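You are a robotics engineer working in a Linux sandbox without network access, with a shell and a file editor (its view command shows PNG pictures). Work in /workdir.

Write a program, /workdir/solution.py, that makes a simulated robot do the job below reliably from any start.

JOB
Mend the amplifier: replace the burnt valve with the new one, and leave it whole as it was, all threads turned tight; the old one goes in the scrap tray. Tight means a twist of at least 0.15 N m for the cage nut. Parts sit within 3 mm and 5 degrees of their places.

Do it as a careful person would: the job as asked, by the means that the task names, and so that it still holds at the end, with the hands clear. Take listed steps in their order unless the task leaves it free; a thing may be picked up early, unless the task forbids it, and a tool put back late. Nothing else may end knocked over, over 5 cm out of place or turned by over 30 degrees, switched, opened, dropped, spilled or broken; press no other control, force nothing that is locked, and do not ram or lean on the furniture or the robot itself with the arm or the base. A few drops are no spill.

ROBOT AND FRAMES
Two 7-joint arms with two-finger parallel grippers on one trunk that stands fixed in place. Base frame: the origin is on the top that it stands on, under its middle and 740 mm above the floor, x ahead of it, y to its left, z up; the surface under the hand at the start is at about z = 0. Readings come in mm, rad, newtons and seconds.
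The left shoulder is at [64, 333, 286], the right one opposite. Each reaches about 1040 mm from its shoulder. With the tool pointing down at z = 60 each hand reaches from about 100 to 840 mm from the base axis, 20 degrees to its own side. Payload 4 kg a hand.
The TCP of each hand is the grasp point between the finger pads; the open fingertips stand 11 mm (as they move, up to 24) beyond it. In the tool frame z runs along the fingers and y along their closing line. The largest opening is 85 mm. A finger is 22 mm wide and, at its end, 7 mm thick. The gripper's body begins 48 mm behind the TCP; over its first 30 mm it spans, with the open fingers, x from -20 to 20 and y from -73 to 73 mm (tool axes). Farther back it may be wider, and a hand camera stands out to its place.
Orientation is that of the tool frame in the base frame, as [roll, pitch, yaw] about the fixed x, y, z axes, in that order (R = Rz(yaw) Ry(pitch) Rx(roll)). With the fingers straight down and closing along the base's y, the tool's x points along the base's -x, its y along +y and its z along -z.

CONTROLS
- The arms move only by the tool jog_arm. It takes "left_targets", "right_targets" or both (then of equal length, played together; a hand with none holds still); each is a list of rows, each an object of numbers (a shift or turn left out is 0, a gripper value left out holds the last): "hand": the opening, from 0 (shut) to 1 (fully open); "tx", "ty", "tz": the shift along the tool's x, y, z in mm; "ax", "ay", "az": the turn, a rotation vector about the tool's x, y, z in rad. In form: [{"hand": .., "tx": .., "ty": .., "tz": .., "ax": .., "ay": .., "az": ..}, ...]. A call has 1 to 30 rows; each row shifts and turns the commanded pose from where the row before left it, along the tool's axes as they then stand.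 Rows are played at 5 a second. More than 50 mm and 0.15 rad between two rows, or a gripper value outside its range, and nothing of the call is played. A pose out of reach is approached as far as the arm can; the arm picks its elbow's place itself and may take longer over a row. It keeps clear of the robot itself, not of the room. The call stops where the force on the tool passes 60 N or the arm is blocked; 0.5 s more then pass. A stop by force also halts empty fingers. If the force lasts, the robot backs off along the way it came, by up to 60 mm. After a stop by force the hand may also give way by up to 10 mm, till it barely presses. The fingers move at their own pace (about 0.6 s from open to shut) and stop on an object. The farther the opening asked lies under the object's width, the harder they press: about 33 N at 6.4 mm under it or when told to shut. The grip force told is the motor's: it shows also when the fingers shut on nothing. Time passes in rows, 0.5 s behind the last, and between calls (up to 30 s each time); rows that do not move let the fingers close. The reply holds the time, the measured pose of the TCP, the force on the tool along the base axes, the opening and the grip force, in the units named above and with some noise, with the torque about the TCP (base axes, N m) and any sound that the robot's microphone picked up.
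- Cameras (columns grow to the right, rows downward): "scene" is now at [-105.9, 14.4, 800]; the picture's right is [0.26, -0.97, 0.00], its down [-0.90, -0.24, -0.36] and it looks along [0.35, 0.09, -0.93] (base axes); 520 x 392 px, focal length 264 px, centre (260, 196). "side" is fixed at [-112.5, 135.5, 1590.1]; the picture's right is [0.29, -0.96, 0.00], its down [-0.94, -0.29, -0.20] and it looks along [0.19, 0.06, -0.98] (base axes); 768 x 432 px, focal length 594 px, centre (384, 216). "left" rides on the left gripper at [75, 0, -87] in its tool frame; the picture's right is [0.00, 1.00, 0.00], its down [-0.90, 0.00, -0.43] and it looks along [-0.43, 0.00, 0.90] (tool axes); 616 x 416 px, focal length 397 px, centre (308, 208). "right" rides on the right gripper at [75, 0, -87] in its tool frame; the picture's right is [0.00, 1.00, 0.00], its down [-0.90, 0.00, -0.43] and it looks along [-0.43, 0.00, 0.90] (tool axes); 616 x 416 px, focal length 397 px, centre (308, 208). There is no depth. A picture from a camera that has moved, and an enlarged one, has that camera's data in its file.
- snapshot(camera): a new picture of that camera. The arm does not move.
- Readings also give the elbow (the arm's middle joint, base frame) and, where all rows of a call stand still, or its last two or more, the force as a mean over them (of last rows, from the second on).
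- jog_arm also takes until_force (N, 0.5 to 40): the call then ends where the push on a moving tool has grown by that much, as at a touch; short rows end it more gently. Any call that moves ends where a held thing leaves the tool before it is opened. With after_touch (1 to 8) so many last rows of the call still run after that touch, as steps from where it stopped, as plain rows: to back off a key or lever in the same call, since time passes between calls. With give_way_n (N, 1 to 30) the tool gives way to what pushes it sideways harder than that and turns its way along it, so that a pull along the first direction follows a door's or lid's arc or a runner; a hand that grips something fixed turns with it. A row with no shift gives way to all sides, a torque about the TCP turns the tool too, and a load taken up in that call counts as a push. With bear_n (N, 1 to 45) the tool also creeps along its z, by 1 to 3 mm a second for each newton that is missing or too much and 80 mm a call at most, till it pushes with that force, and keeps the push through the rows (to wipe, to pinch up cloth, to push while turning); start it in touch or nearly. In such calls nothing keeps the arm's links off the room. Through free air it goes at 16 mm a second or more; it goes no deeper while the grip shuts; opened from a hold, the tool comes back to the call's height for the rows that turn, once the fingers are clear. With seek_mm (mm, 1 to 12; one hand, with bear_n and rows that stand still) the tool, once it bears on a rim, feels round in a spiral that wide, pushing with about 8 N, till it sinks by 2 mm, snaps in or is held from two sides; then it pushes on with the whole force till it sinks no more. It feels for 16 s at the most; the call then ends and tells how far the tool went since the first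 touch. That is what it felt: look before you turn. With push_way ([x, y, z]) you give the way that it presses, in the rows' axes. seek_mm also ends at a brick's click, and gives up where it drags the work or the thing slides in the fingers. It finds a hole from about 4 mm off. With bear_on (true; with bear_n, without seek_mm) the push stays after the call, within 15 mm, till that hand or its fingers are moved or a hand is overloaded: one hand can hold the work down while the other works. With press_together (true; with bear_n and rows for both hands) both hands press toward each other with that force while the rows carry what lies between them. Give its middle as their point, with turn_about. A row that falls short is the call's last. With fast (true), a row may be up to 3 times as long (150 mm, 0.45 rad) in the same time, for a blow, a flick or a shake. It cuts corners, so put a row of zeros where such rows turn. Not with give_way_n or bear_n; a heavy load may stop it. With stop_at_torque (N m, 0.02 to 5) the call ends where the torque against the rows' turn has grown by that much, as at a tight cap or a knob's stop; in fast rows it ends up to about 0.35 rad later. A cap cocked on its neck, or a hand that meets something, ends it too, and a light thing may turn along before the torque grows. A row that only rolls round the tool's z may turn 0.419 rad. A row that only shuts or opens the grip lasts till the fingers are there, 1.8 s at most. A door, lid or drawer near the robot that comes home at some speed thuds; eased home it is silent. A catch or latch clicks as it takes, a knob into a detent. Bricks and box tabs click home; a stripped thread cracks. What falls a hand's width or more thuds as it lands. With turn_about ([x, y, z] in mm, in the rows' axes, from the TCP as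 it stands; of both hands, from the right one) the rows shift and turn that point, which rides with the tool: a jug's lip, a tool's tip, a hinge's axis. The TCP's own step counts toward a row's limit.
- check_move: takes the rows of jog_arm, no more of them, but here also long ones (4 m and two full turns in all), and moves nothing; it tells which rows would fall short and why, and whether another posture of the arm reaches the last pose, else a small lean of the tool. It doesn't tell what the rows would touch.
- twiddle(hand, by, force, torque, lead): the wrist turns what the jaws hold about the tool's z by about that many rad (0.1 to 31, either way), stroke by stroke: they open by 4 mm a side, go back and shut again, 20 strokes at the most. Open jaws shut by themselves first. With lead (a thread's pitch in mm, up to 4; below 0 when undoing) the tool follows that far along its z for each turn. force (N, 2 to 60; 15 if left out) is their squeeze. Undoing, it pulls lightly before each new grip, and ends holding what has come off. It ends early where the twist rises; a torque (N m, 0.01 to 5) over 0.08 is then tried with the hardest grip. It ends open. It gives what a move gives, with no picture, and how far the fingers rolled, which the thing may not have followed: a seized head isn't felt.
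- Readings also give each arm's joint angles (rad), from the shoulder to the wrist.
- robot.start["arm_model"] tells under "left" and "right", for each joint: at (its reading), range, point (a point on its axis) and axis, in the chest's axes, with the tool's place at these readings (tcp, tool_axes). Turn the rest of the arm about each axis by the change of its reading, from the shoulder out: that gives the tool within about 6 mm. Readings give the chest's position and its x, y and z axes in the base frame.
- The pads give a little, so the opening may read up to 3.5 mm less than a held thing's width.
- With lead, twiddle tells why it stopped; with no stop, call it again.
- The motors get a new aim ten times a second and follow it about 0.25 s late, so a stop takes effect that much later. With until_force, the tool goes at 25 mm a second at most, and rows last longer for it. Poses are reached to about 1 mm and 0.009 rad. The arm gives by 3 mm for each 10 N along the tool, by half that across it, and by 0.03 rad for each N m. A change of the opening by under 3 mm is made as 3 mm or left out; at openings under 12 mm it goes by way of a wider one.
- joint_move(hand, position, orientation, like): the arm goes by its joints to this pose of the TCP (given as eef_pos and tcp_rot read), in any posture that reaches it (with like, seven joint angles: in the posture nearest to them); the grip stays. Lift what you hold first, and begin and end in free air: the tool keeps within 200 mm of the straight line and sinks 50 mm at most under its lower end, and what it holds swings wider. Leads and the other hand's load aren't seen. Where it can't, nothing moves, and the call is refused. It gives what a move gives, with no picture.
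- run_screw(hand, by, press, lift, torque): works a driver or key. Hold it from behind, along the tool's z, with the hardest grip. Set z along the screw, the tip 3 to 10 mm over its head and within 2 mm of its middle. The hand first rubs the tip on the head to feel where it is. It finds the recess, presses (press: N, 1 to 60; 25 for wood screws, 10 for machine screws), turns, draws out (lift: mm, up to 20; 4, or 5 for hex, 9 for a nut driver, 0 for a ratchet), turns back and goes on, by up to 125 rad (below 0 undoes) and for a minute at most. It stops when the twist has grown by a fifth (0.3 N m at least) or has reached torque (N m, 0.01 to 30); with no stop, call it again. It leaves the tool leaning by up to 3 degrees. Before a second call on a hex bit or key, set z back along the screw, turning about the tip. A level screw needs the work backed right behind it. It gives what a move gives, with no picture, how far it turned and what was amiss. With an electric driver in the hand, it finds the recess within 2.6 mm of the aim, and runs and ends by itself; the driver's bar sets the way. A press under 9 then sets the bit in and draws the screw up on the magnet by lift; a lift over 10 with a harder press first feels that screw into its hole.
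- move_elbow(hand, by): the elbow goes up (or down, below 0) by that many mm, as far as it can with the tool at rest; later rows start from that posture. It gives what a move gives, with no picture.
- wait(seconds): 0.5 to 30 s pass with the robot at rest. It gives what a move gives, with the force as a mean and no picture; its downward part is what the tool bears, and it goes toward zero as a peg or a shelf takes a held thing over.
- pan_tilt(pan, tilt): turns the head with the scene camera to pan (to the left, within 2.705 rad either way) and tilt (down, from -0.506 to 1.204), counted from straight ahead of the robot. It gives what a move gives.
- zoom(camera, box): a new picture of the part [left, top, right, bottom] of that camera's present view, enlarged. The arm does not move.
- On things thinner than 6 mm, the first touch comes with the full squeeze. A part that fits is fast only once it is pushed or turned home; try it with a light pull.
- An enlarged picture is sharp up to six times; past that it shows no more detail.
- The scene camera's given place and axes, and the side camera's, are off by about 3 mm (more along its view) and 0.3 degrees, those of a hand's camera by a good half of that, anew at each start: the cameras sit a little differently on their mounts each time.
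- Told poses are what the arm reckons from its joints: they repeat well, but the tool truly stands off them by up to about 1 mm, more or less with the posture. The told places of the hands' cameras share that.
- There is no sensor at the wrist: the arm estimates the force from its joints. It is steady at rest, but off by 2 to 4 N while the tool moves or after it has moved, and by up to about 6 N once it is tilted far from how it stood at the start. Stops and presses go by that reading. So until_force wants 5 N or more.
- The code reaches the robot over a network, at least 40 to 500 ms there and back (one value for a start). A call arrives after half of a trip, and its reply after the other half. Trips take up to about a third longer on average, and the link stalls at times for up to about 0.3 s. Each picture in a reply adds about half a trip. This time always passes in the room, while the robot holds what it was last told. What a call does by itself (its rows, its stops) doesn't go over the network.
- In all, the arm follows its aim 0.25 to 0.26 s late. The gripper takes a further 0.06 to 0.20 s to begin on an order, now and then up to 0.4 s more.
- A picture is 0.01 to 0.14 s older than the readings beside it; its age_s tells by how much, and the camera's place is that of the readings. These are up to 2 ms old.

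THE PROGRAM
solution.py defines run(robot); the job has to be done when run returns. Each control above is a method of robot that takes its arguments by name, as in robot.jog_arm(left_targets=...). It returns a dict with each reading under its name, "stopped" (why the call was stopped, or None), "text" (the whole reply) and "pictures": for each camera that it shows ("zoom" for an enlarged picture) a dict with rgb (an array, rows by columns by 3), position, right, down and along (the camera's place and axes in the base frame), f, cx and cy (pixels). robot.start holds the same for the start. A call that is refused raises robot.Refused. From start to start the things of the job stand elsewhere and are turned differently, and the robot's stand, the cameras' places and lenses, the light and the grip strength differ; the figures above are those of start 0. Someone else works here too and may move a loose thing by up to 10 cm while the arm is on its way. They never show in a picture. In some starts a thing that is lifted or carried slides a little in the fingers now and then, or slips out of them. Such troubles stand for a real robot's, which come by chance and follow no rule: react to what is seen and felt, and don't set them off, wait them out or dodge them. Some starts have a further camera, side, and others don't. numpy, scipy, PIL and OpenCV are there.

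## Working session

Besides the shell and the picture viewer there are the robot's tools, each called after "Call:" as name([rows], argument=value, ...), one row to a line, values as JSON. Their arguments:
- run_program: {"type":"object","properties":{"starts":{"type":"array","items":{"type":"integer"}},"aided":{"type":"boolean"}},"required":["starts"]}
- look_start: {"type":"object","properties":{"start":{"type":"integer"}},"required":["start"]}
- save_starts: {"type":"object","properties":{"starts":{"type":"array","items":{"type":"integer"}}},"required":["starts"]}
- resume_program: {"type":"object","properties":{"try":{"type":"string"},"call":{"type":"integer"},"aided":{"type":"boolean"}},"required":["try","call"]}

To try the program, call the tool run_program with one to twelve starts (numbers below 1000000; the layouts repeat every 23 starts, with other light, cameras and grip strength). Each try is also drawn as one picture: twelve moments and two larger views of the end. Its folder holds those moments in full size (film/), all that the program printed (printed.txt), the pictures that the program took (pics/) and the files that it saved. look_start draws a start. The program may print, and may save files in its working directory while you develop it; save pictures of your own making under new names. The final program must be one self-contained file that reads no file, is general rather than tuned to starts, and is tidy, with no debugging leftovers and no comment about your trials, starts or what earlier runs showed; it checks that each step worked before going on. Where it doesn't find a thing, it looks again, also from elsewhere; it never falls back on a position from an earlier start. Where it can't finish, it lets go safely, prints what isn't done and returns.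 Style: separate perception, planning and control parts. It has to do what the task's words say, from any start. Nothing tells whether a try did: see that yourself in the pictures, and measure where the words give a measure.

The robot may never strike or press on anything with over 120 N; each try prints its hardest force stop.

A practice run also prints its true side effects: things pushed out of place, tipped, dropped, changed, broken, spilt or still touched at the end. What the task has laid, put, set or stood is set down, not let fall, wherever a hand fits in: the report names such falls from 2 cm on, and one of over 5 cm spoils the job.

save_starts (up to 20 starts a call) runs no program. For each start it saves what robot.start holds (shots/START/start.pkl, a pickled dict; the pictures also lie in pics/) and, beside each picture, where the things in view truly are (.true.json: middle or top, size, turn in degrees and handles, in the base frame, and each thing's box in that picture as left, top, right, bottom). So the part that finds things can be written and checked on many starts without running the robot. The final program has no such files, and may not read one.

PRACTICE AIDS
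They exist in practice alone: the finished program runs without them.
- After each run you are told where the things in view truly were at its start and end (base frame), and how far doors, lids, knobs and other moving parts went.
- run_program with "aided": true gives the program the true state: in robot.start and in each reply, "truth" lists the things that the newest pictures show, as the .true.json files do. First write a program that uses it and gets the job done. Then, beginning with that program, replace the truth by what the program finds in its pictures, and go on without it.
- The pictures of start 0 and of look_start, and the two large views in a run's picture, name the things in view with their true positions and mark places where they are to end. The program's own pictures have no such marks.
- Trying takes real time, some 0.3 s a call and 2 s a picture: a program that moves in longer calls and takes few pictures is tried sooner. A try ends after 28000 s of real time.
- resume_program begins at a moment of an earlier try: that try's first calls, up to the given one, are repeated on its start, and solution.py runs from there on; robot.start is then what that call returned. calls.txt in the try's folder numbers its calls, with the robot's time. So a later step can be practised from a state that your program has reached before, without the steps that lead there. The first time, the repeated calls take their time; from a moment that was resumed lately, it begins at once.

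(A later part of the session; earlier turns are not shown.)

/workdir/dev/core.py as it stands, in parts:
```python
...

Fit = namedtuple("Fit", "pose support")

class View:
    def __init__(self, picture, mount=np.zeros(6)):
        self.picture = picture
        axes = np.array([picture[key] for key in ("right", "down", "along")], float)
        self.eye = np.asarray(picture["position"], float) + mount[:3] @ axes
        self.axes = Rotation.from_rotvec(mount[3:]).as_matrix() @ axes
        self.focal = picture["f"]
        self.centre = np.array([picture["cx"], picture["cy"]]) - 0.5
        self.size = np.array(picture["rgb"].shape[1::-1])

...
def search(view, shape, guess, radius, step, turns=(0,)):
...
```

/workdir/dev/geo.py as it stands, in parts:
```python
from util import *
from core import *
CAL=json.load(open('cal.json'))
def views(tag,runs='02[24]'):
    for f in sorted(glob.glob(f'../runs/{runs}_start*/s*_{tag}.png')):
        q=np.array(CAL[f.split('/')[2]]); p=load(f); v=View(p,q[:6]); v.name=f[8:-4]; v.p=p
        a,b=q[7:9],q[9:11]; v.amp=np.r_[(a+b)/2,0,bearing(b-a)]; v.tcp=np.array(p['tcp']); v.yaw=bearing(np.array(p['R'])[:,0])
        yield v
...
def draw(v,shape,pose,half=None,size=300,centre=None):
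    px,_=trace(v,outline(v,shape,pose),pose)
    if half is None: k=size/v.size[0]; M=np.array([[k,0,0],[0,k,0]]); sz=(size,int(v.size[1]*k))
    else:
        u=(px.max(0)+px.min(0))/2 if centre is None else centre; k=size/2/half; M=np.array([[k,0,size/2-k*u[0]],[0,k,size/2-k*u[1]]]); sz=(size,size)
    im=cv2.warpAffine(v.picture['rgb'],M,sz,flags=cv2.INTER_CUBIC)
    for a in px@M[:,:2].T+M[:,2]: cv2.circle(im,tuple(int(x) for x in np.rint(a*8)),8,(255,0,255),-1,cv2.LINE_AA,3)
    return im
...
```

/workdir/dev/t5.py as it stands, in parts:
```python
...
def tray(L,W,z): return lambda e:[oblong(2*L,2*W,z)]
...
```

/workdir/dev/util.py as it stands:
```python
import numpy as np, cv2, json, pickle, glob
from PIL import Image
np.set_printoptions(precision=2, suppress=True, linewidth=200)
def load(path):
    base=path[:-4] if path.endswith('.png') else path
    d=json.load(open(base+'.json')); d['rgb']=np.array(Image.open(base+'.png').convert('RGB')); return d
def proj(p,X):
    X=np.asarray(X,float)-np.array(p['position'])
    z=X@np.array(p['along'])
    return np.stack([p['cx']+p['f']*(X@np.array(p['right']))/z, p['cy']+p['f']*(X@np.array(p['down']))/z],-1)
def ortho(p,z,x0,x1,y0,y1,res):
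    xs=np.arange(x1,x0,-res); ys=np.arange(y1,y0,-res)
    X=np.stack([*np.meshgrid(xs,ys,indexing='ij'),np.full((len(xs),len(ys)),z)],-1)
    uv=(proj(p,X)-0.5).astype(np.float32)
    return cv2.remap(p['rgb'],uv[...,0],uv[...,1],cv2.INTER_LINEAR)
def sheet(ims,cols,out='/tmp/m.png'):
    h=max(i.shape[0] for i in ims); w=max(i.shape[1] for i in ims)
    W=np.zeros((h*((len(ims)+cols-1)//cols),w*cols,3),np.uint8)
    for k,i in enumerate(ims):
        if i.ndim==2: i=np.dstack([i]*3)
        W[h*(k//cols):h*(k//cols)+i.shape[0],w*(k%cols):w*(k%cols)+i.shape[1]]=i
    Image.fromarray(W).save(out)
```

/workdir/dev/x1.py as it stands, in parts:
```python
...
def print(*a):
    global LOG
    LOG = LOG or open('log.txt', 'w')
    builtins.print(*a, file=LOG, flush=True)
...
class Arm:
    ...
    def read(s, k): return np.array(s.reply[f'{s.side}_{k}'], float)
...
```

View /tmp/m.png

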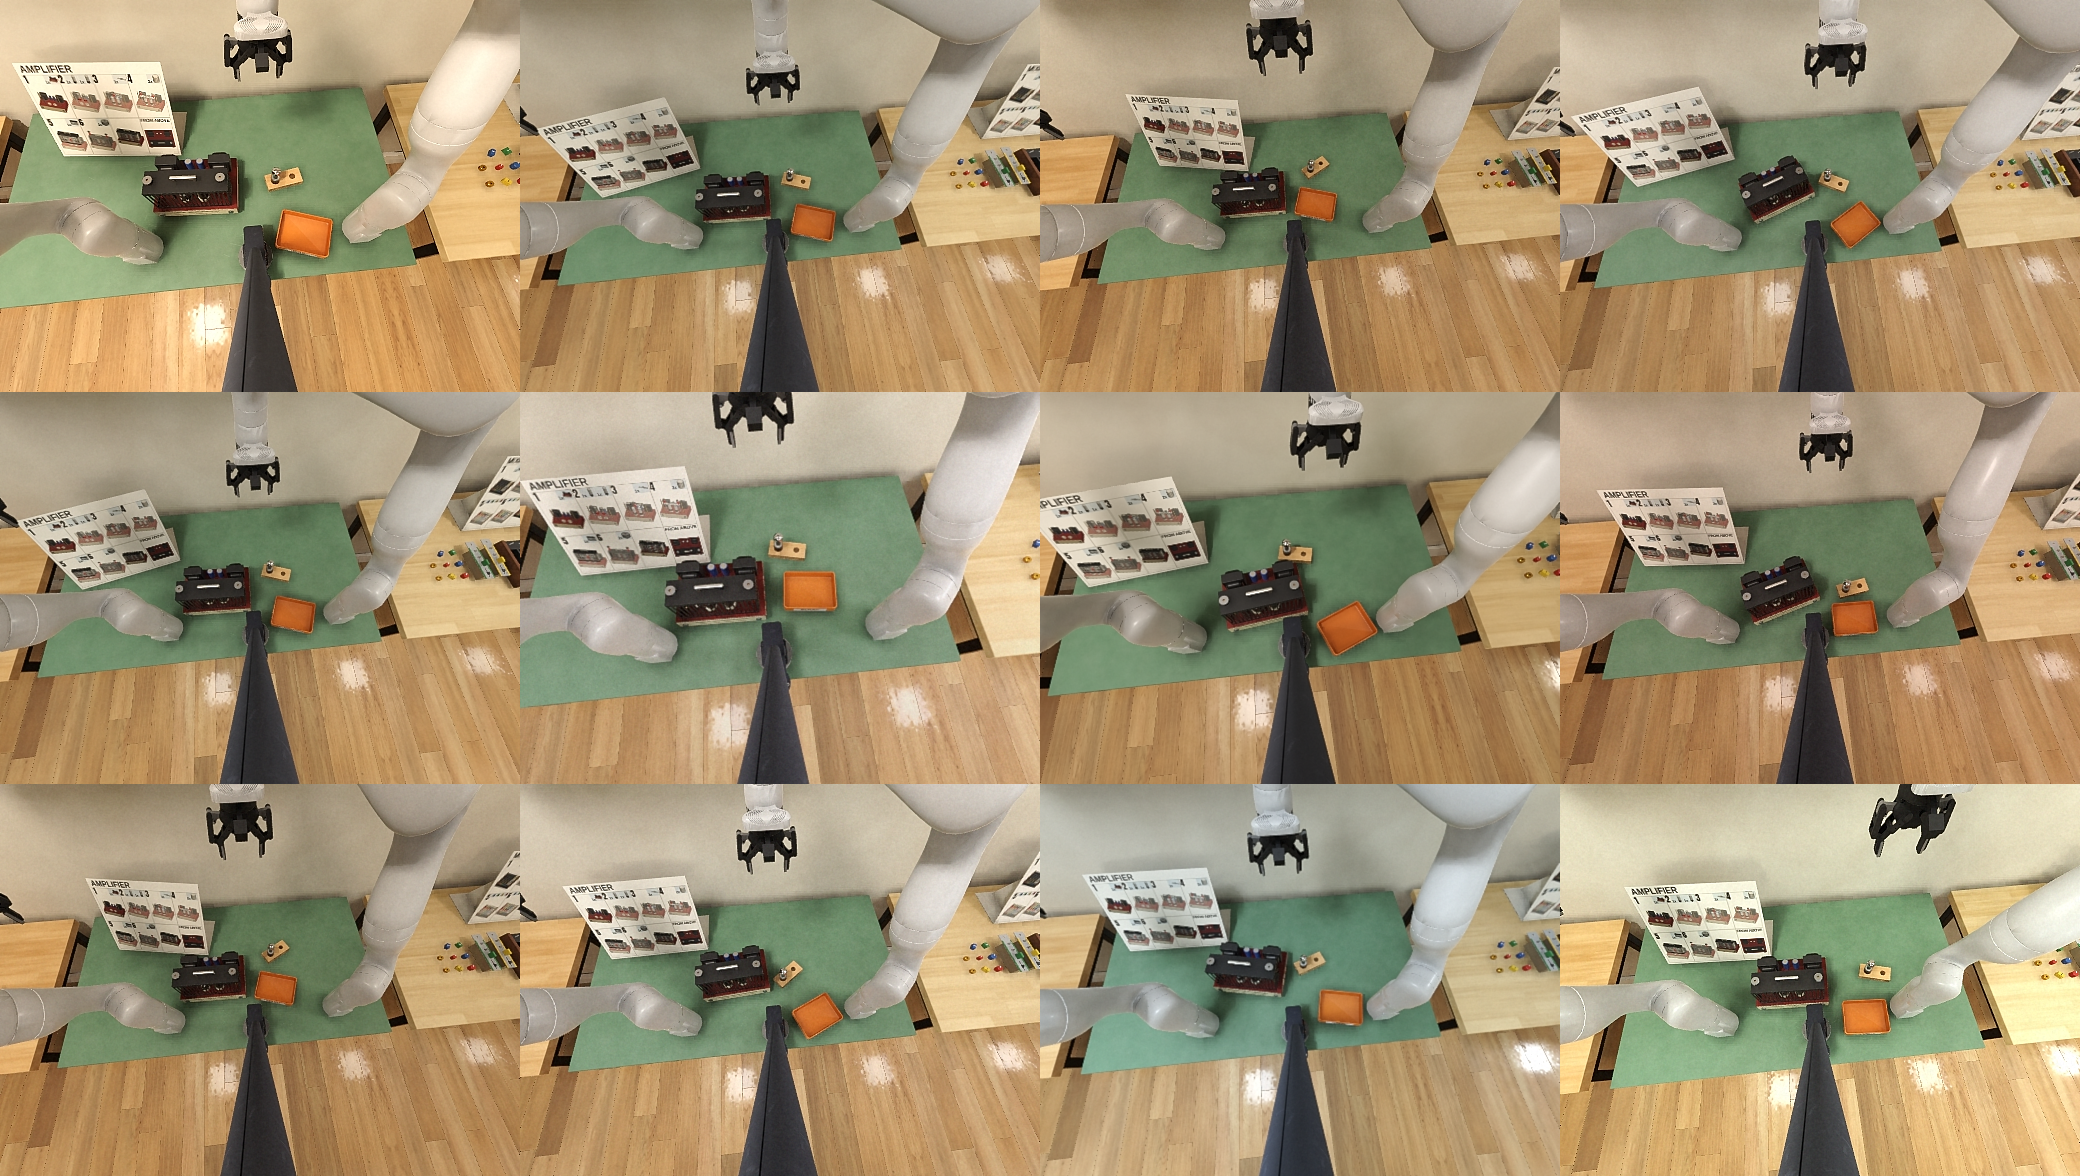

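```bash
cd /workdir; python3 - <<'E'
import re,glob,numpy as np,collections
np.set_printoptions(precision=2,suppress=True,linewidth=200)
msgs=collections.Counter()
for f in sorted(glob.glob('runs/024_start*/log.txt')):
    D=[]
    for l in open(f):
        m=re.search(r'p=\[(.*?)\] aim=\[(.*?)\] F=\[(.*?)\].*q=\[.*?\](.*)',l)
        if m:
            p,a,F=[np.array(x.split(),float) for x in m.groups()[:3]]
            if np.abs(F).max()<4 and not m.group(4).strip(): D.append(p-a)
            if m.group(4).strip(): msgs[re.sub(r'-?\d+(\.\d+)?','N',m.group(4).strip())[:330]]+=1
    D=np.array(D); print(f[5:16],len(D),np.median(D,0),np.percentile(np.abs(D),90,axis=0),np.median(D[-40:],0))
for k,n in msgs.most_common(16): print(n,k)
E
grep -A14 "STROKE STOP" runs/024_start11/log.txt | cut -c1-260 | head -24; grep -B3 -A6 "^SEAT cage nut" runs/024_start14/log.txt | cut -c1-200 | head -12; cat runs/024_start14/printed.txt | tail -5; cat runs/024_start14/calls.txt | tail -3
```

```text
024_start11 280 [-0.2  0.   0.1] [1.  0.9 1.3] [-0.45 -0.35 -0.1 ]
024_start14 296 [0.1 0.4 0.2] [1.  1.1 0.8] [-0.2 -0.3  0. ]
024_start16 142 [0.  0.  0.4] [0.8 1.1 1.5] [ 0.   -0.1   0.45]
024_start21 282 [ 0.2 -0.2 -0.2] [1.  0.9 1. ] [ 0.   0.  -0.2]
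024_start3/ 275 [-0.2  0.3  0.5] [0.9 1.1 1.6] [-0.35  0.25  0.6 ]
024_start4/ 141 [0.1 0.  0.2] [0.8 0.7 1.5] [0.1  0.   0.25]
024_start5/ 194 [-0.2  0.3  0.4] [0.9 0.9 1.5] [-0.1  0.  -0.1]
024_start7/ 130 [-0.3   0.2   0.65] [0.9 0.8 1.3] [-0.3 -0.2  0.6]
85 stopped in row N (right hand): the force on the tool changed by as much as was asked; the commanded pose now lies on the row's line, as far along as the tool got
25 ['heard: pop']
16 ['right hand out of reach, approached as far as the arm can: row N']
11 ['heard: snap']
8 stopped in row N (right hand): the torque grew by the amount asked; the commanded pose is now the measured one
5 the twist at the wrist rose to the torque asked for ['fingers rolled: N', 'strokes: N']
3 ['fingers rolled: N', 'strokes: N']
3 ['right hand out of reach, approached as far as the arm can: row N (row N: joint N at its end (N is at the shoulder); short by N mm and N rad)']
STROKE STOP 7 stopped in row 4 (right hand): the torque grew by the amount asked; the commanded pose is now the measured one
NUT {'name': 'cage nut', 'centre': [149.0, 234.0, 186.0], 'size': [25.0, 24.0, 15.0], 'yaw': -145.0, 'tilt': 0, 'foot_top_z': [178.0, 193.0]}
  [689.8] twiddle ['hand', 'by', 'lead', 'torque'] p=[148.7 233.7 203.9] aim=[149.  233.9 204. ] F=[ 0.6  2.4 -1.7] M=[-0.19, 0.1, 0.15] w=36.7 g=0.1 q=[ 1.3  0.7 -0.3  1.2  0.2  1.3 -1.8]  ['fingers rolled: 3.002', 'strokes: 3']
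TWIDDLE None
NUT {'name': 'cage nut', 'centre': [149.0, 234.0, 185.0], 'size': [25.0, 24.0, 15.0], 'yaw': 44.0, 'tilt': 0, 'foot_top_z': [178.0, 193.0]}
  [691.0] jog_arm [] p=[148.7 233.7 203.8] aim=[148.7 233.7 203.9] F=[ 0.5  2.6 -1.7] M=[-0.21, 0.09, 0.15] w=44.6 g=0.1 q=[ 1.3  0.7 -0.3  1.2  0.2  1.3 -1.8]  
  [692.1] jog_arm [] p=[147.9 233.2 250.5] aim=[148.7 233.7 250. ] F=[ 1.6  1.7 -2.1] M=[-0.18, 0.21, 0.03] w=44.6 g=0.1 q=[ 1.3  0.7 -0.3  1.1  0.2  1.4 -1.8]  
  [692.8] jog_arm [] p=[148.1 233.2 250.1] aim=[148.7 233.7 250. ] F=[ 1.8  1.6 -2.2] M=[-0.16, 0.25, 0.02] w=44.6 g=0.1 q=[ 1.3  0.7 -0.3  1.1  0.2  1.4 -1.8]  
  [696.5] jog_arm [] p=[ 438.4 -272.1  249.1] aim=[ 440. -270.  250.] F=[-1.5  1.5 -1.8] M=[-0.25, -0.18, 0.13] w=85.0 g=0.0 q=[-0.6  0.5 -1.1  1.8  0.4  1.2  1. ]  
  [697.6] jog_arm [] p=[ 437.6 -271.1  116.5] aim=[ 440.  -269.9  117. ] F=[-0.1  1.  -0.6] M=[-0.14, -0.06, 0.03] w=85.0 g=0.0 q=[-0.5  0.6 -0.9  2.   0.7  0.9  0.8]  
  [698.8] jog_arm [] p=[ 437.4 -270.9   62. ] aim=[ 440. -270.   62.] F=[ 0.8  1.6 -1.1] M=[-0.25, 0.05, 0.03] w=47.5 g=0.0 q=[-0.4  0.7 -0.8  2.   0.8  0.7  0.6]  
  [701.0] jog_arm ['until_force'] p=[ 438.6 -271.1   26.7] aim=[ 440. -270.   27.] F=[0.8 1.5 0.1] M=[-0.22, 0.15, 0.11] w=47.5 g=0.1 q=[-0.3  0.8 -0.7  2.   0.9  0.7  0.6]  
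  [702.7] jog_arm [] p=[ 438.6 -271.2   26.9] aim=[ 440. -270.   27.] F=[0.7 1.2 0.2] M=[-0.17, 0.18, 0.11] w=23.8 g=36.0 q=[-0.3  0.8 -0.7  2.   0.9  0.7  0.6]  
INHAND cagenut_grip [ 1.2 -0.6 18.9] tilt 1 yaw 288 w 23.8
  [704.3] jog_arm [] p=[ 437.7 -271.3   56.6] aim=[ 440. -270.   57.] F=[ 0.2  1.8 -1.6] M=[-0.3, 0.01, -0.02] w=23.8 g=35.5 q=[-0.4  0.7 -0.8  2.   0.8  0.7  0.6]  
--
STROKE STOP 12 stopped in row 4 (right hand): the torque grew by the amount asked; the commanded pose is now the measured one
NUT {'name': 'cage nut', 'centre': [143.0, 42.0, 184.0], 'size': [25.0, 24.0, 15.0], 'yaw': 4.0, 'tilt': 0, 'foot_top_z': [176.0, 191.0]}
  [822.4] twiddle ['hand', 'by', 'lead', 'torque'] p=[142.1  43.  200.8] aim=[143.   42.  201.5] F=[ 0.4  1.7 -0.2] M=[-0.22, -0.05, 0.12] w=36.0 g=0.1 q=[ 0.5  0.7 -1.4  1.9  0.7  1.2  0.4] the twist at the wrist rose to the torque asked for ['fingers rolled:
TWIDDLE the twist at the wrist rose to the torque asked for
NUT {'name': 'cage nut', 'centre': [143.0, 42.0, 183.0], 'size': [25.0, 24.0, 15.0], 'yaw': -3.0, 'tilt': 0, 'foot_top_z': [176.0, 191.0]}
  [823.6] jog_arm [] p=[142.1  43.  200.8] aim=[142.1  43.  200.8] F=[ 0.6  1.6 -0.1] M=[-0.2, -0.04, 0.12] w=44.6 g=0.0 q=[ 0.5  0.7 -1.4  1.9  0.7  1.2  0.4]  
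  [824.5] jog_arm [] p=[142.5  42.5 250.6] aim=[142.1  43.  250. ] F=[ 0.3  1.4 -0.9] M=[-0.19, -0.05, 0.06] w=44.6 g=0.0 q=[ 0.5  0.6 -1.4  1.8  0.7  1.3  0.4]  
  [825.4] jog_arm [] p=[142.2  42.6 250.2] aim=[142.1  43.  250. ] F=[ 0.2  0.8 -0.3] M=[-0.08, -0.01, 0.09] w=44.6 g=0.0 q=[ 0.5  0.7 -1.4  1.8  0.7  1.4  0.4]  
  [616.5] jog_arm [] p=[155.3 239.  231.6] aim=[155.8 239.  231. ] F=[-2.2  0.3 -1.7] M=[-0.07, -0.31, -0.01] w=23.7 g=37.8 q=[ 1.3  0.7 -0.3  1.1  0.2  1.4  0. ]  
INHAND cagenut_carried [-0.1 -0.3 20.6] tilt 1 yaw 1 w 23.7
  [620.3] jog_arm ['until_force'] p=[156.2 239.5 210. ] aim=[155.8 239.  203. ] F=[-1.   0.   1.4] M=[0.07, -0.26, 0.02] w=23.7 g=37.7 q=[ 1.3  0.7 -0.3  1.1  0.2  1.3  0. ] stopped in row 14 (right h
SEAT cage nut 210.0 expected 209 [-1.   0.   1.4]
INHAND cagenut_seated [-0.6 -0.2 20. ] tilt 0 yaw 1 w 23.7
  [621.4] jog_arm [] p=[156.1 239.5 210. ] aim=[155.8 239.  210.3] F=[ 0.9  0.4 -0.7] M=[0.06, -0.24, 0.03] w=23.7 g=38.1 q=[ 1.3  0.7 -0.3  1.1  0.2  1.3  0. ]  
  [622.4] jog_arm [] p=[155.1 239.7 211.1] aim=[155.8 239.  210.3] F=[-1.3  0.1  0.6] M=[0.02, -0.18, -0.1] w=36.0 g=0.1 q=[ 1.3  0.7 -0.3  1.1  0.2  1.3  0. ]  
  [623.1] jog_arm [] p=[155.2 239.7 210.9] aim=[155.8 239.  210.3] F=[-1.6  1.1  0.3] M=[-0.15, -0.26, -0.02] w=36.0 g=0.1 q=[ 1.3  0.7 -0.3  1.1  0.2  1.3  0.1]  
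  [623.9] jog_arm [] p=[155.1 239.9 208.4] aim=[155.8 239.  208. ] F=[-1.6  1.1  0.3] M=[-0.12, -0.29, -0.05] w=36.0 g=0.0 q=[ 1.3  0.7 -0.3  1.1  0.2  1.3  0.1]  
  [628.4] jog_arm ['stop_at_torque'] p=[156.  238.7 207.9] aim=[155.8 239.  208. ] F=[ 0.9 -2.2 -0.3] M=[-0.07, -0.27, -0.02] w=24.1 g=18.0 q=[ 1.8  0.9  1.   1.2 -0.7  1.5 -2.5]  
--
  [763.9] jog_arm [] p=[152.   46.7 231. ] aim=[152.8  47.  231. ] F=[-1.   0.7  0.2] M=[-0.15, 0.04, 0.03] w=23.7 g=37.7 q=[ 0.9  0.3 -0.6  1.8  0.2  1.1  0. ]  
479 881.8 s snapshot
480 884.5 s jog_arm
481 884.6 s snapshot
```

```bash
cd /workdir/dev/src; cat > a_head.py <<'E'
"""Replace the burnt valve of the amplifier with the new one.

The right arm takes off the cage nuts, the cage, the clamp caps and the clamp, lays the burnt valve in the
scrap tray, plugs in the new one and puts everything back. Lengths are in mm and angles in degrees. A pose
is (x, y, z, yaw) in the base frame, z being the height of the thing's foot.
"""
from collections import namedtuple
from dataclasses import dataclass
from functools import cached_property

import cv2
import numpy as np
from scipy import ndimage
from scipy.optimize import least_squares
from scipy.spatial.transform import Rotation


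class Unfinished(Exception):
    """A step cannot be done."""


class Dropped(Exception):
    """The held part has left the fingers."""


# ======================================================================================================
# Geometry of the parts
# ======================================================================================================

def heading(degrees):
    angle = np.radians(degrees)
    return np.stack([np.cos(angle), np.sin(angle)], -1)


def bearing(vector):
    return float(np.degrees(np.arctan2(vector[1], vector[0])))


def about_z(degrees):
    cos, sin = heading(degrees)
    return np.array([[cos, -sin, 0], [sin, cos, 0], [0, 0, 1]])


def apart(first, second):
    """Horizontal distance."""
    return float(np.hypot(first[0] - second[0], first[1] - second[1]))


def nearest_angle(angle, wanted, period=180):
    return wanted + (angle - wanted + period / 2) % period - period / 2


def shifted(pose, x=0.0, y=0.0, z=0.0):
    """A pose moved along its own axes."""
    return pose + np.append(about_z(pose[3]) @ [x, y, z], 0)


# An edge is an array of samples, each a point and a tangent in the part's own frame. A shape is a function
# that gives the edges which a camera at `eye` (in that frame) sees.

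def ring(radius, z, x=0.0, y=0.0, arc=(0, 360), count=36):
    way = heading(arc[0] + (arc[1] - arc[0]) * (np.arange(count) + 0.5) / count)
    return np.column_stack([[x, y] + radius * way, np.full(count, z), -way[:, 1], way[:, 0], np.zeros(count)])


def line(start, end, count):
    run = np.subtract(end, start)
    share = (np.arange(count)[:, None] + 0.5) / count
    return np.hstack([start + share * run, np.tile(run / np.linalg.norm(run), (count, 1))])


def oblong(length, width, z, x=0.0, y=0.0, counts=(16, 10)):
    corners = [(x + a * length / 2, y + b * width / 2, z) for a, b in ((-1, -1), (1, -1), (1, 1), (-1, 1))]
    return np.vstack([line(corners[i], corners[(i + 1) % 4], counts[i % 2]) for i in range(4)])


def facing_arc(eye, radius, z, width, far=False):
    middle = bearing(eye) + 180 * far
    return ring(radius, z, arc=(middle - width / 2, middle + width / 2), count=20)


def flanks(eye, radius, low, high):
    side = radius * heading(bearing(eye) + 90)
    return np.vstack([line((*way, low), (*way, high), 4) for way in (side, -side)])


def dome(eye, radius, z):
    """The skyline of a half ball whose centre is at height z."""
    sight = eye - [0, 0, z]
    distance = np.linalg.norm(sight)
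    across = np.append(heading(bearing(eye) + 90), 0)
    axes = np.array([across, np.cross(sight / distance, across), sight / distance])
    arc = ring(radius * np.sqrt(1 - (radius / distance) ** 2), radius ** 2 / distance, arc=(0, 180), count=20)
    return np.hstack([arc[:, :3] @ axes + [0, 0, z], arc[:, 3:] @ axes])


def bore_shape(_eye):
    return [ring(3.15, 15)]


def nut_shape(eye):
    return bore_shape(eye) + [ring(12.05, 15)]


def cap_shape(eye):
    return [facing_arc(eye, 8.4, 0, 150), facing_arc(eye, 8.65, 16.6, 150, far=True), flanks(eye, 8.8, 2, 15)]


def clamp_shape(_eye):
    holes = ((3.5, 64), (3.5, -64), (11.4, 28), (11.4, -28))
    return [oblong(151.6, 34, 3, counts=(16, 6))] + [ring(radius, 3, x, count=12) for radius, x in holes]


def cage_shape(_eye):
    return [oblong(225.4, 67.6, 121, counts=(20, 8)), oblong(69, 8.8, 143.7, counts=(12, 6))]


def valve_shape(eye):
    return [facing_arc(eye, 15.45, 12, 130), facing_arc(eye, 12.95, 35.8, 170), dome(eye, 14.6, 75.5)]


def socket_shape(_eye):
    return [ring(18.05, 12), ring(3.8, 12, count=16)]


def stand_shape(_eye):
    return [oblong(119.6, 54, 22)]


def tray_shape(_eye):
    return [oblong(159, 118, 35)]


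def chassis_shape(_eye):
    """The origin lies between the sockets, x runs along the row of studs and y toward the front."""
    deck = oblong(258.2, 177.4, 55, 0, -44.7, counts=(14, 10))
    capacitors = [ring(9.2, 104, x, -100.7, count=20) for x in (-18, 18)]
    transformers = [oblong(65.3, 29.2, 120.5, x, -96.9, counts=(8, 4)) for x in (-80, 80)]
    return [deck] + capacitors + transformers


def closed_amplifier_shape(eye):
    cage = [edge + [0, 0, 55, 0, 0, 0] for edge in cage_shape(eye)]
    return chassis_shape(eye)[1:] + cage + [ring(12, 191, x, count=20) for x in (-STUD, STUD)]


STUD, PIN, SOCKET = 96.0, 64.0, 28.0    # their distances from the amplifier's origin


@dataclass(frozen=True)
class Kind:
    name: str
    shape: object
    size: tuple
    support: float          # share of its edges that a picture has to confirm
    grip: float = 0.0       # height of the TCP over its foot when it is held
    width: float = 0.0      # opening of the fingers shut on it
    opening: float = 0.0    # opening with which it is approached and left
    home: float = 0.0       # height of its foot when it is in place
    entered: float = 0.0    # its foot comes below this only if it has found its stud, pin or socket
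    rim: float = 0.0        # height of its foot when it has missed them

    @property
    def round(self):
        return self.size[0] == self.size[1]


NUT = Kind("cage nut", nut_shape, (25, 25, 15), 0.6, 27, 23.8, 48, 176, 185.5, 188)
CAGE = Kind("cage", cage_shape, (226, 68, 145), 0.5, 150, 8.8, 40, 55, 59, 70)
CAP = Kind("clamp cap", cap_shape, (17, 17, 18), 0.7, 27, 16, 35, 146, 152, 157)
CLAMP = Kind("clamp", clamp_shape, (152, 34, 22), 0.5, 30, 6.8, 28, 143, 146.5, 157)
VALVE = Kind("valve", valve_shape, (31, 31, 90), 0.65, 73, 29, 46, 57, 68, 70.3)
STAND = Kind("valve stand", stand_shape, (120, 54, 22), 0.5)
TRAY = Kind("scrap tray", tray_shape, (160, 120, 35), 0.4)
AMPLIFIER = Kind("amplifier", closed_amplifier_shape, (260, 184, 200), 0.45)


@dataclass(eq=False)
class Thing:
    kind: Kind
    pose: np.ndarray


E
cat > b_perception.py <<'E'
# ======================================================================================================
# Perception
# ======================================================================================================

Fit = namedtuple("Fit", "pose support")

MAP_PITCH = 5.0
MAP_POINTS = np.stack(np.meshgrid(np.arange(-50, 700, MAP_PITCH), np.arange(-600, 450, MAP_PITCH),
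                                  indexing="ij"), -1)


class View:
    """A picture with its camera; `mount` corrects the told place and axes of the camera."""

    def __init__(self, picture, mount=np.zeros(6)):
        axes = np.array([picture[key] for key in ("right", "down", "along")], float)
        self.picture = picture
        self.eye = np.asarray(picture["position"], float) + mount[:3] @ axes
        self.axes = Rotation.from_rotvec(mount[3:]).as_matrix() @ axes
        self.focal = picture["f"]
        self.centre = np.array([picture["cx"], picture["cy"]]) - 0.5
        self.size = np.array(picture["rgb"].shape[1::-1])

    @cached_property
    def image(self):
        return cv2.GaussianBlur(self.picture["rgb"].astype(np.float32), (0, 0), 0.7)

    @cached_property
    def edge_field(self):
        """Per pixel, the edge's doubled direction as a complex number whose size saturates at one."""
        smooth = cv2.GaussianBlur(self.image, (0, 0), 1.0)
        slope = (cv2.Sobel(smooth, cv2.CV_32F, 1, 0) + 1j * cv2.Sobel(smooth, cv2.CV_32F, 0, 1)) / 8
        return np.pad((slope ** 2).sum(-1) / ((np.abs(slope) ** 2).sum(-1) + 36), 1)

    def project(self, points):
        local = (points - self.eye) @ self.axes.T
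        return self.centre + self.focal * local[..., :2] / np.maximum(local[..., 2:], 1.0)

    def shows(self, pixels):
        return ((pixels >= 2) & (pixels <= self.size - 3)).all(-1)

    def sample(self, pixels):
        places = np.float32(pixels).reshape(-1, pixels.shape[-2], 2)
        return cv2.remap(self.image, places, None, cv2.INTER_LINEAR).reshape(*pixels.shape[:-1], 3)

    def colours(self, xy, z):
        """The colours seen at these points of a level plane."""
        return self.sample(self.project(np.insert(np.asarray(xy, float), 2, z, axis=-1)))

    def mm_per_pixel(self, pose):
        return float((pose[:3] - self.eye) @ self.axes[2]) / self.focal


def grid(radius, step):
    """Level shifts that fill a disc."""
    ticks = step * np.arange(-np.ceil(radius / step), np.ceil(radius / step) + 1)
    shifts = np.stack([*np.meshgrid(ticks, ticks), np.zeros((len(ticks), len(ticks)))], -1).reshape(-1, 3)
    return shifts[np.linalg.norm(shifts, axis=1) <= radius + step / 2]


def visible_edges(view, shape, pose):
    return np.vstack(shape((view.eye - pose[:3]) @ about_z(pose[3])))


def trace(view, edges, pose, shifts=np.zeros(3)):
    """Where the edge samples fall in the picture, and their normals there."""
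    turn = about_z(pose[3]).T
    points = edges[:, :3] @ turn + pose[:3] + shifts
    pixels = view.project(points)
    along = view.project(points + edges[:, 3:] @ turn) - pixels
    along /= np.linalg.norm(along, axis=-1, keepdims=True) + 1e-9
    return pixels, along[..., ::-1] * [1, -1]


def edge_scores(view, shape, pose, shifts):
    pixels, normals = trace(view, visible_edges(view, shape, pose), pose, shifts[:, None])
    cells = np.clip(np.rint(pixels) + 1, 0, view.size + 1).astype(int)
    facing = (normals[..., 0] - 1j * normals[..., 1]) ** 2
    return (view.edge_field[cells[..., 1], cells[..., 0]] * facing).real.mean(1)


def candidates(view, shape, guess, shifts, turns=(0,), count=1):
    """The best few distinct poses among the shifts and turns of a guess."""
    scores = np.array([edge_scores(view, shape, guess + [0, 0, 0, turn], shifts) for turn in turns])
    for _ in range(count):
        turn, shift = np.unravel_index(scores.argmax(), scores.shape)
        if scores[turn, shift] > -1:
            yield guess + np.append(shifts[shift], turns[turn])
        scores[:, np.linalg.norm(shifts - shifts[shift], axis=1) < 12] = -1


def edge_offsets(view, pixels, normals, reach):
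    """For each sample, the way along its normal to the likeliest edge (NaN where there is none)."""
    ticks = np.arange(-reach - 1, reach + 1.1, 0.5)
    across = pixels[:, None] + ticks[:, None] * normals[:, None]
    beside = normals[:, None, ::-1] * [1, -1]
    profile = sum(view.sample(across + side * beside) for side in (-1, 0, 1)) / 3
    slope = np.linalg.norm(profile[:, 2:] - profile[:, :-2], axis=-1)
    before, middle, after = slope[:, :-2], slope[:, 1:-1], slope[:, 2:]
    peaks = (middle >= before) & (middle > after) & (middle > 6)
    merit = peaks * np.sqrt(middle) * np.exp(-(ticks[2:-2] / reach) ** 2)
    best = np.arange(len(pixels)), merit.argmax(1)
    bend = np.minimum(before[best] - 2 * middle[best] + after[best], -1e-6)
    offsets = ticks[2:-2][best[1]] + 0.25 * (before[best] - after[best]) / bend
    return np.where((merit[best] > 0) & view.shows(pixels), offsets, np.nan)


def refine(view, shape, start, spread):
    """Fit a shape to the picture's edges; `spread` tells how far each number of the pose may stray."""
    pose = np.array(start, float)
    stiffness = 1 / np.maximum(spread, 1e-3) ** 2
    for reach in (4, 3, 2, 2):
        edges = visible_edges(view, shape, pose)
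        pixels, normals = trace(view, edges, pose)
        offsets = edge_offsets(view, pixels, normals, reach)
        seen = np.isfinite(offsets)
        slopes = np.stack([10 * ((trace(view, edges, pose + nudge)[0] - pixels) * normals).sum(1)
                           for nudge in 0.1 * np.eye(4)], 1)[seen]
        misses = offsets[seen]
        for _ in range(5):
            weighted = slopes.T / (1 + (3 * misses / reach) ** 2)
            change = np.linalg.solve(weighted @ slopes + np.diag(stiffness),
                                     weighted @ offsets[seen] + stiffness * (start - pose))
            misses = offsets[seen] - slopes @ change
        pose += change
    shown = max(view.shows(pixels).sum(), 0.7 * len(pixels))
    return Fit(pose, float(np.sum(np.abs(misses) < 1.2) / shown))


def locate(view, shape, guess, radius, swing=0.0, avoid=()):
    """The best fit within `radius` and `swing` of a guess, away from the places to avoid."""
    step = max(2 * view.mm_per_pixel(guess) * (1.5 if swing > 30 else 1), 0.5)
    extent = np.linalg.norm(visible_edges(view, shape, guess)[:, :2], axis=1).max()
    turn_step = np.degrees(1.5 * step / extent)
    turns = turn_step * np.arange(-np.ceil(swing / turn_step), np.ceil(swing / turn_step) + 1)
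    fits = [refine(view, shape, pose, [3, 3, 0, 3 if swing else 0])
            for pose in candidates(view, shape, guess, grid(radius, step), turns, 1 + int(radius // 30))]
    fits = [fit for fit in fits if all(apart(fit.pose, place) > 12 for place in avoid)]
    return max(fits, key=lambda fit: fit.support, default=Fit(guess, 0.0))


def locate_height(view, shape, guess, below, above):
    """The fit of a shape whose place is known but for its height."""
    shifts = np.arange(-below, above + 0.1, 0.5)[:, None] * [0, 0, 1]
    return refine(view, shape, next(candidates(view, shape, guess, shifts)), [0.1, 0.1, 3, 0.2])


def hues(colours):
    """Logarithms of red over green and of green over blue."""
    logs = np.log(colours + 10)
    return logs[..., 0] - logs[..., 1], logs[..., 1] - logs[..., 2]


def is_table(colours):
    red, yellow = hues(colours)
    return (red < -0.02) & (yellow - red > 0.2)


def is_orange(colours):
    red, yellow = hues(colours)
    return (red > 0.2) & (yellow > 0.4) & (red + yellow > 0.9) & (colours[..., 0] > 110)


def is_wood(colours):
    red, yellow = hues(colours)
    return (red > 0.03) & (red < 0.4) & (yellow > 0.15) & (yellow < 0.6) & (colours.mean(-1) > 90)


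def is_dark(colours):
    return (colours[..., 1] < 75) & ~is_table(colours) & ~is_orange(colours)


def free_table(view):
    """Map of the bare table top."""
    return ndimage.binary_opening(is_table(view.colours(MAP_POINTS, 0)), iterations=2)


def find_by_colour(view, kind, has_colour, z, turn_range):
    """Look all over the table for a big thing that shows this colour at height z."""
    free = free_table(view)
    if not free.any():
        return None
    corners = cv2.convexHull(np.argwhere(free)[:, ::-1].astype(np.int32))
    table = cv2.fillConvexPoly(np.zeros(free.shape, np.uint8), corners, 1) > 0
    matches = has_colour(view.colours(MAP_POINTS, z)) & table & (MAP_POINTS[..., 0] > -20)
    share = ndimage.uniform_filter(matches.astype(float), int(kind.size[1] / MAP_PITCH))
    for _ in range(4):
        centre = MAP_POINTS[np.unravel_index(share.argmax(), share.shape)]
        fit = locate(view, kind.shape, np.array([*centre, 0, 90]), 0.35 * kind.size[0], turn_range)
        if fit.support >= kind.support and share.max() > 0.25:
            return fit.pose
        share[np.linalg.norm(MAP_POINTS - centre, axis=-1) < kind.size[1]] = 0
    return None


def find_burnt_side(view, amplifier):
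    """The offset of the burnt valve's socket. Its top is an even milky white; a sound one's mirrors."""
    evenness = {}
    for side in (-SOCKET, SOCKET):
        centre = shifted(amplifier, side, z=VALVE.home + 75.5)[:3]
        spots = view.project(centre) + grid(11, 1)[:, :2] / view.mm_per_pixel(centre)
        brightness = np.log(view.sample(spots).mean(-1) + 10)
        evenness[side] = np.percentile(brightness, 15) - brightness.std()
    burnt, sound = sorted(evenness, key=evenness.get, reverse=True)
    return burnt if evenness[burnt] - evenness[sound] > 0.15 else None


def tray_floor(view, tray):
    """The colours on the tray's floor."""
    spots = np.stack(np.meshgrid(np.arange(-64, 65, 4), np.arange(-44, 45, 4)), -1).reshape(-1, 2)
    return view.colours(tray[:2] + spots @ about_z(tray[3])[:2, :2].T, 15)


def calibrate(sightings, places):
    """The hand camera's mount and the nuts' places, from sightings (picture, nut's index, pixel)."""
    def misfit(guess):
        mount, nuts = guess[:6], np.column_stack([guess[7:].reshape(-1, 2), np.full(len(places), guess[6])])
        misses = [View(picture, mount).project(nuts[index] + [0, 0, NUT.home + 15]) - pixel
                  for picture, index, pixel in sightings]
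        return np.concatenate([np.ravel(misses) / 0.4, guess[:7] / scale[:7]])

    scale = np.concatenate([[1.7, 1.7, 3.5, 0.003, 0.003, 0.003, 0.5], np.ones(2 * len(places))])
    best = least_squares(misfit, np.append(np.zeros(7), places), x_scale=scale, loss="soft_l1", f_scale=2).x
    return best[:6], best[7:].reshape(-1, 2)


E
cd ..; cat src/a_head.py src/b_perception.py > per.py; sed -i 's/from core import \*/from per import */' geo.py; sed -i 's/outline(v,/visible_edges(v,/g' geo.py
cat > t7.py <<'E'
from t6 import *
import time
for v in S:
    t0=time.time(); o=[]
    for kind,name,col,z,rng in ((AMPLIFIER,'valve cage',is_dark,130,180),(TRAY,'scrap tray',is_orange,20,90),(STAND,'valve stand',is_wood,22,90)):
        t=[t for t in v.p['truth'] if t['name']==name]; p=find_by_colour(v,kind,col,z,rng)
        if not t: o.append('-- %s'%p); continue
        t=t[0]; c=t.get('centre',t.get('top'))
        o.append('None' if p is None else '%s %.1f %.2f'%((p[:2]-c[:2]).round(0),nearest_angle(p[3]-t['yaw']-180,0,360 if rng>90 else 180),refine(v,kind.shape,p,[1,1,0,1]).support))
    print(round(v.focal),o,round(time.time()-t0,1))
E
python3 t7.py
```

```text
253 ['[ 2. -2.] -0.2 0.93', '[ 3. -4.] -0.5 0.94', '[-133.  561.] 54.1 0.52'] 0.6
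199 ['[ 6. -0.] 0.1 0.96', '[5. 3.] -1.9 0.88', '[ 8. -1.] -0.2 1.00'] 0.4
194 ['[-3.  0.] 0.1 0.90', '[-5. -0.] 1.4 0.98', '-- [469.48 184.68  -0.    -8.17]'] 0.3
200 ['[-0.  4.] 0.0 0.94', '[-0.  6.] -0.9 0.98', '[1. 5.] -1.6 1.00'] 0.3
199 ['[ 6. -0.] 0.1 0.96', '[5. 3.] -1.9 0.88', '[ 8. -1.] -0.2 1.00'] 0.4
267 ['[-4. -0.] 0.1 0.96', '[-6.  0.] -0.9 0.92', '[-4.  0.] 0.3 0.98'] 0.7
240 ['[2. 2.] 0.5 0.96', '[3. 3.] -2.3 0.98', '[3. 2.] 0.1 0.94'] 0.6
208 ['[3. 1.] 0.2 0.95', '[ 0. -0.] 0.6 0.92', '[285. 444.] -84.7 0.73'] 0.4
194 ['[-3.  0.] 0.1 0.90', '[-5. -0.] 1.4 0.98', '-- [469.48 184.68  -0.    -8.17]'] 0.3
202 ['[-4.  0.] 0.2 0.96', '[-5.  2.] 0.0 1.00', '[-5.  2.] -0.6 0.98'] 0.4
210 ['[-1.  1.] 0.3 0.89', '[-1. -1.] 0.8 0.94', '[0. 1.] -0.4 0.98'] 0.4
215 ['[ 7. -4.] 0.2 0.96', '[ 8. -4.] 1.0 0.98', '-- [ 208.86 -254.76    0.     75.14]'] 0.4
264 ['[-1.  2.] -0.2 0.97', '[1. 5.] -0.6 0.94', '-- [ 173.16 -104.71    0.     90.42]'] 0.7
253 ['[ 2. -2.] -0.2 0.89', '[ 2. -5.] -0.4 0.98', '[-187.  519.] -32.7 0.54'] 0.6
215 ['[-1. -3.] 0.0 0.92', '[-2. -6.] -2.2 0.96', '[209. 413.] -50.5 0.69'] 0.4
194 ['[-2. -1.] 0.1 0.91', '[-7.  2.] -3.0 0.83', '-- [472.26 185.6   -0.   -10.71]'] 0.3
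202 ['[-4.  0.] 0.3 0.96', '[-4.  3.] -1.2 1.00', '[-3.  2.] -0.7 1.00'] 0.4
210 ['[-1.  1.] 0.4 0.87', '[-0.  0.] 0.9 0.92', '[1. 1.] -0.5 0.96'] 0.4
200 ['[-1.  4.] -0.0 0.93', '[-1.  6.] -1.2 0.96', '[-1.  5.] -1.1 0.98'] 0.3
215 ['[ 7. -4.] 0.2 0.97', '[10. -5.] -1.0 0.98', '-- [ 209.25 -254.55    0.     75.27]'] 0.4
257 ['[-3.  0.] 0.1 0.95', '[-5.  1.] 0.9 0.83', '-- [ 248.5  -204.46    0.     94.7 ]'] 0.6
249 ['[-2. -2.] -0.1 0.94', '[-5. -1.] -1.1 0.88', '[-2. -2.] 0.0 1.00'] 0.6
234 ['[-3. -1.] 0.2 0.89', '[-5. -1.] 2.8 0.88', '[-5. -1.] -1.3 0.98'] 0.5
199 ['[6. 1.] 0.3 0.94', '[3. 5.] -1.8 0.85', '[6. 1.] 0.3 1.00'] 0.3
238 ['[-2.  3.] -0.1 0.96', '[-3. -1.] 2.2 0.88', '[245. 346.] 85.1 0.63'] 0.5
229 ['[1. 2.] 0.2 0.95', '[0. 2.] -2.3 0.96', '[261. 384.] 54.5 0.77'] 0.5
267 ['[-4. -1.] 0.2 0.94', '[-5.  3.] -0.9 0.94', '[-4. -0.] 0.5 1.00'] 0.6
251 ['[-2.  1.] 0.4 0.95', '[ 0. -1.] -0.3 0.85', '[-1.  1.] -0.5 1.00'] 0.6
240 ['[2. 3.] 0.5 0.96', '[3. 0.] -1.4 0.96', '[2. 3.] 0.3 0.96'] 0.5
248 ['[-0. -3.] 0.2 0.90', '[-2. -1.] 1.4 0.83', '[ 1. -4.] -1.2 1.00'] 0.5
208 ['[-2. -7.] 0.2 0.94', '[ -0. -10.] -2.0 0.88', '[195. 492.] 82.0 0.73'] 0.4
266 ['[-4.  3.] 0.6 0.95', '[-1.  4.] 0.3 0.98', '[-4.  5.] 0.4 1.00'] 0.7
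224 ['[-6.  3.] 0.1 0.98', '[-8.  6.] 1.0 0.85', '[105. 419.] -56.6 0.77'] 0.5
208 ['[2. 1.] 0.1 0.93', '[2. 0.] 0.8 0.90', '[288. 445.] -85.4 0.75'] 0.4
266 ['[-9. -3.] 0.3 0.95', '[-10.   2.] -1.6 0.92', '[195. 466.] -2.8 0.71'] 0.7
```

```bash
cd /workdir/dev; python3 - <<'E'
s=open('src/b_perception.py').read()
s=s.replace("return (red > 0.03) & (red < 0.4) & (yellow > 0.15) & (yellow < 0.6) & (colours.mean(-1) > 90)","return (red > 0.05) & (red < 0.4) & (red + yellow > 0.33) & (yellow < 0.65) & (colours.mean(-1) > 90)")
old=s[s.index("    for _ in range(4):\n        centre = MAP"):s.index("def find_burnt_side")]
new='''    fits = []
    while len(fits) < 4 and share.max() > 0.25:
        centre = MAP_POINTS[np.unravel_index(share.argmax(), share.shape)]
        fits.append(locate(view, kind.shape, np.array([*centre, 0, 90]), 0.35 * kind.size[0], swing))
        share[np.linalg.norm(MAP_POINTS - centre, axis=-1) < kind.size[1]] = 0
    best = max(fits, key=lambda fit: fit.support, default=None)
    return best.pose if best and best.support >= 0.7 else None


'''
s=s.replace(old,new).replace("has_colour, z, turn_range)","has_colour, z, swing)")
open('src/b_perception.py','w').write(s)
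E
cat src/a_head.py src/b_perception.py > per.py; python3 t7.py | cut -d, -f3 | tr '\n' ' '
cat > t8.py <<'E'
from geo import *
import collections
def show(name,rows):
    a=np.array(rows); print(f'{name:28s}',len(a),'min',a.min(0),'med',np.median(a,0),'max',a.max(0))
# body vs nut frame
for tag in ('amp','amp_nonuts','amp_nocage','amp_noclamp','amp_socket','amp_end','cage_over','clampcap_over','clampcap_near','clamp_grip','burntvalve_over','newvalve_carried','valveclamp_carried','clampcap_carried','valvecage_carried','cagenut_carried','nut_a','nut_b'):
    R=[]
    for v in views(tag,'024'):
        if v.tcp[0]>300 or (tag=='burntvalve_over' and 0): continue
        f=locate(v,chassis_shape,v.amp,12,3); w=locate(v,chassis_shape,v.amp+[60,70,0,0],40,10)
        R.append([*(f.pose-v.amp)[[0,1,3]],f.support,w.support])
    if R: show(tag,R)
print('burnt',[find_burnt_side(v,v.amp) for v in views('amp_noclamp')])
for v in views('amp_noclamp'):
    o=[]
    for side in (-SOCKET,SOCKET):
        centre = shifted(v.amp, side, z=VALVE.home + 75.5)[:3]
        spots = v.project(centre) + grid(11, 1)[:, :2] / v.mm_per_pixel(centre)
        b = np.log(v.sample(spots).mean(-1) + 10); o+=[np.percentile(b,15),b.std()]
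    print(np.array(o),end=' ')
E
python3 t8.py
```

```text
 '[ 2. -3.] 1.1 1.00'] 2.2  '[ 8. -1.] -0.1 1.00'] 0.9  '-- [ 331.05 -121.48    0.    121.9 ]'] 0.9  '[1. 5.] -1.6 1.00'] 0.5  '[ 8. -1.] -0.1 1.00'] 0.8  '[-4.  0.] 0.1 0.96'] 1.9  '[3. 1.] -0.5 0.98'] 1.0  '[ 2. -0.] -2.0 0.98'] 0.8  '-- [ 331.05 -121.48    0.    121.9 ]'] 0.9  '[-4.  3.] -0.7 0.98'] 0.9  '[1. 1.] -0.6 0.96'] 0.8  '-- [ 209.52 -254.85   -0.     75.07]'] 1.1  '-- [ 173.65 -104.2    -0.     90.31]'] 1.3  '[ 2. -2.] 1.0 0.96'] 1.8  '[-3. -4.] 0.9 0.98'] 0.7  '-- [ 332.49 -122.34   -0.    121.86]'] 1.1  '[-4.  2.] -0.9 1.00'] 1.0  '[-1.  1.] -0.2 0.96'] 0.7  '[-1.  4.] -1.3 0.96'] 0.9  '-- [ 209.76 -254.64   -0.     75.23]'] 1.1  '-- [ 248.76 -204.75   -0.     94.7 ]'] 1.3  '[-2. -2.] -0.0 1.00'] 1.6  '[-5. -1.] -1.3 0.98'] 1.3  '[6. 1.] 0.3 1.00'] 0.7  '[-2. -0.] -0.5 1.00'] 1.9  '[1. 2.] -0.2 1.00'] 1.0  '[-4. -0.] 0.4 1.00'] 1.4  '[-1.  1.] -0.5 1.00'] 1.2  '[2. 3.] 0.1 0.98'] 1.1  '[ 1. -4.] -1.2 1.00'] 1.3  '[ 1. -8.] -0.0 0.96'] 1.3  '[-4.  4.] 0.4 1.00'] 1.8  '[-6.  3.] -0.9 1.00'] 1.0  '[2. 0.] -1.9 1.00'] 0.8  '[-10.   0.] -0.5 1.00'] 1.2 amp                          8 min [-0.68 -0.32 -0.35  0.7   0.12] med [-0.01  0.25 -0.12  0.72  0.14] max [0.68 0.92 0.06 0.78 0.22]
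amp_nonuts                   8 min [-0.57 -0.5  -0.3   0.68  0.14] med [-0.26  0.17 -0.06  0.71  0.15] max [0.89 0.69 0.16 0.75 0.27]
amp_nocage                   8 min [-0.64 -0.52 -0.33  0.81  0.11] med [-0.15  0.19 -0.12  0.84  0.16] max [1.08 0.86 0.08 0.88 0.23]
amp_noclamp                  8 min [-0.43 -0.37 -0.31  0.79  0.1 ] med [ 0.02  0.18 -0.13  0.87  0.18] max [0.77 1.14 0.05 0.9  0.24]
amp_socket                   6 min [-0.71 -0.33 -0.35  0.81  0.08] med [-0.12  0.07 -0.09  0.85  0.2 ] max [0.43 2.2  0.   0.9  0.33]
amp_end                      4 min [-0.31 -0.24 -0.15  0.69  0.08] med [-0.21  0.07 -0.04  0.7   0.19] max [-0.04  1.39  0.07  0.71  0.27]
cage_over                    8 min [-0.5  -0.34 -0.38  0.65  0.11] med [-0.08  0.09 -0.14  0.7   0.13] max [1.19 0.63 0.04 0.73 0.17]
clampcap_over                16 min [-0.51 -0.83 -0.39  0.7   0.08] med [ 0.02  0.24 -0.14  0.76  0.14] max [1.24 1.55 0.06 0.86 0.22]
clampcap_near                16 min [-1.12 -0.96 -0.43  0.62  0.07] med [-0.21  0.37 -0.1   0.69  0.11] max [1.24 0.86 0.09 0.83 0.18]
clamp_grip                   8 min [-0.52 -0.7  -0.26  0.62  0.09] med [-0.1  -0.08 -0.06  0.68  0.09] max [0.79 0.59 0.41 0.73 0.12]
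burntvalve_over              8 min [-0.61 -0.5  -0.38  0.84  0.06] med [ 0.09  0.04 -0.07  0.88  0.12] max [1.06 0.52 0.13 0.92 0.17]
newvalve_carried             5 min [-0.5  -0.18 -0.22  0.61  0.07] med [-0.36  0.08 -0.13  0.65  0.12] max [ 0.45  0.19 -0.02  0.7   0.14]
valveclamp_carried           5 min [-0.77 -0.37 -0.26  0.61  0.09] med [-0.31  0.25 -0.11  0.69  0.11] max [0.33 0.64 0.12 0.74 0.14]
clampcap_carried             10 min [-0.65 -0.71 -0.29  0.6   0.07] med [-0.53  0.31 -0.11  0.67  0.09] max [0.3  0.79 0.1  0.74 0.19]
valvecage_carried            4 min [-0.83 -1.02 -0.11  0.62  0.06] med [-0.09 -0.38  0.13  0.62  0.18] max [0.18 0.89 0.18 0.63 0.22]
cagenut_carried              8 min [-0.84 -0.63 -0.38  0.42  0.05] med [-0.41  0.59 -0.08  0.53  0.1 ] max [0.63 1.79 0.15 0.85 0.24]
nut_a                        16 min [-0.95 -0.99 -0.34  0.42  0.05] med [-0.1   0.48 -0.11  0.54  0.12] max [1.18 1.56 0.44 0.82 0.25]
nut_b                        16 min [-0.96 -1.26 -0.51  0.53  0.13] med [-0.2   0.36 -0.09  0.78  0.22] max [0.6  1.23 0.18 0.85 0.29]
burnt [-28.0, -28.0, -28.0, -28.0, -28.0, -28.0, -28.0, -28.0, -28.0, -28.0, -28.0, -28.0]
[5.44 0.06 5.17 0.14] [5.39 0.08 5.19 0.16] [5.24 0.11 5.05 0.18] [5.54 0.02 5.2  0.15] [5.35 0.08 5.17 0.15] [5.42 0.07 5.25 0.14] [5.25 0.06 4.95 0.17] [5.52 0.03 5.21 0.15] [5.22 0.09 5.01 0.17] [5.44 0.06 5.21 0.15] [5.49 0.04 5.21 0.13] [5.37 0.08 5.21 0.14] 
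```

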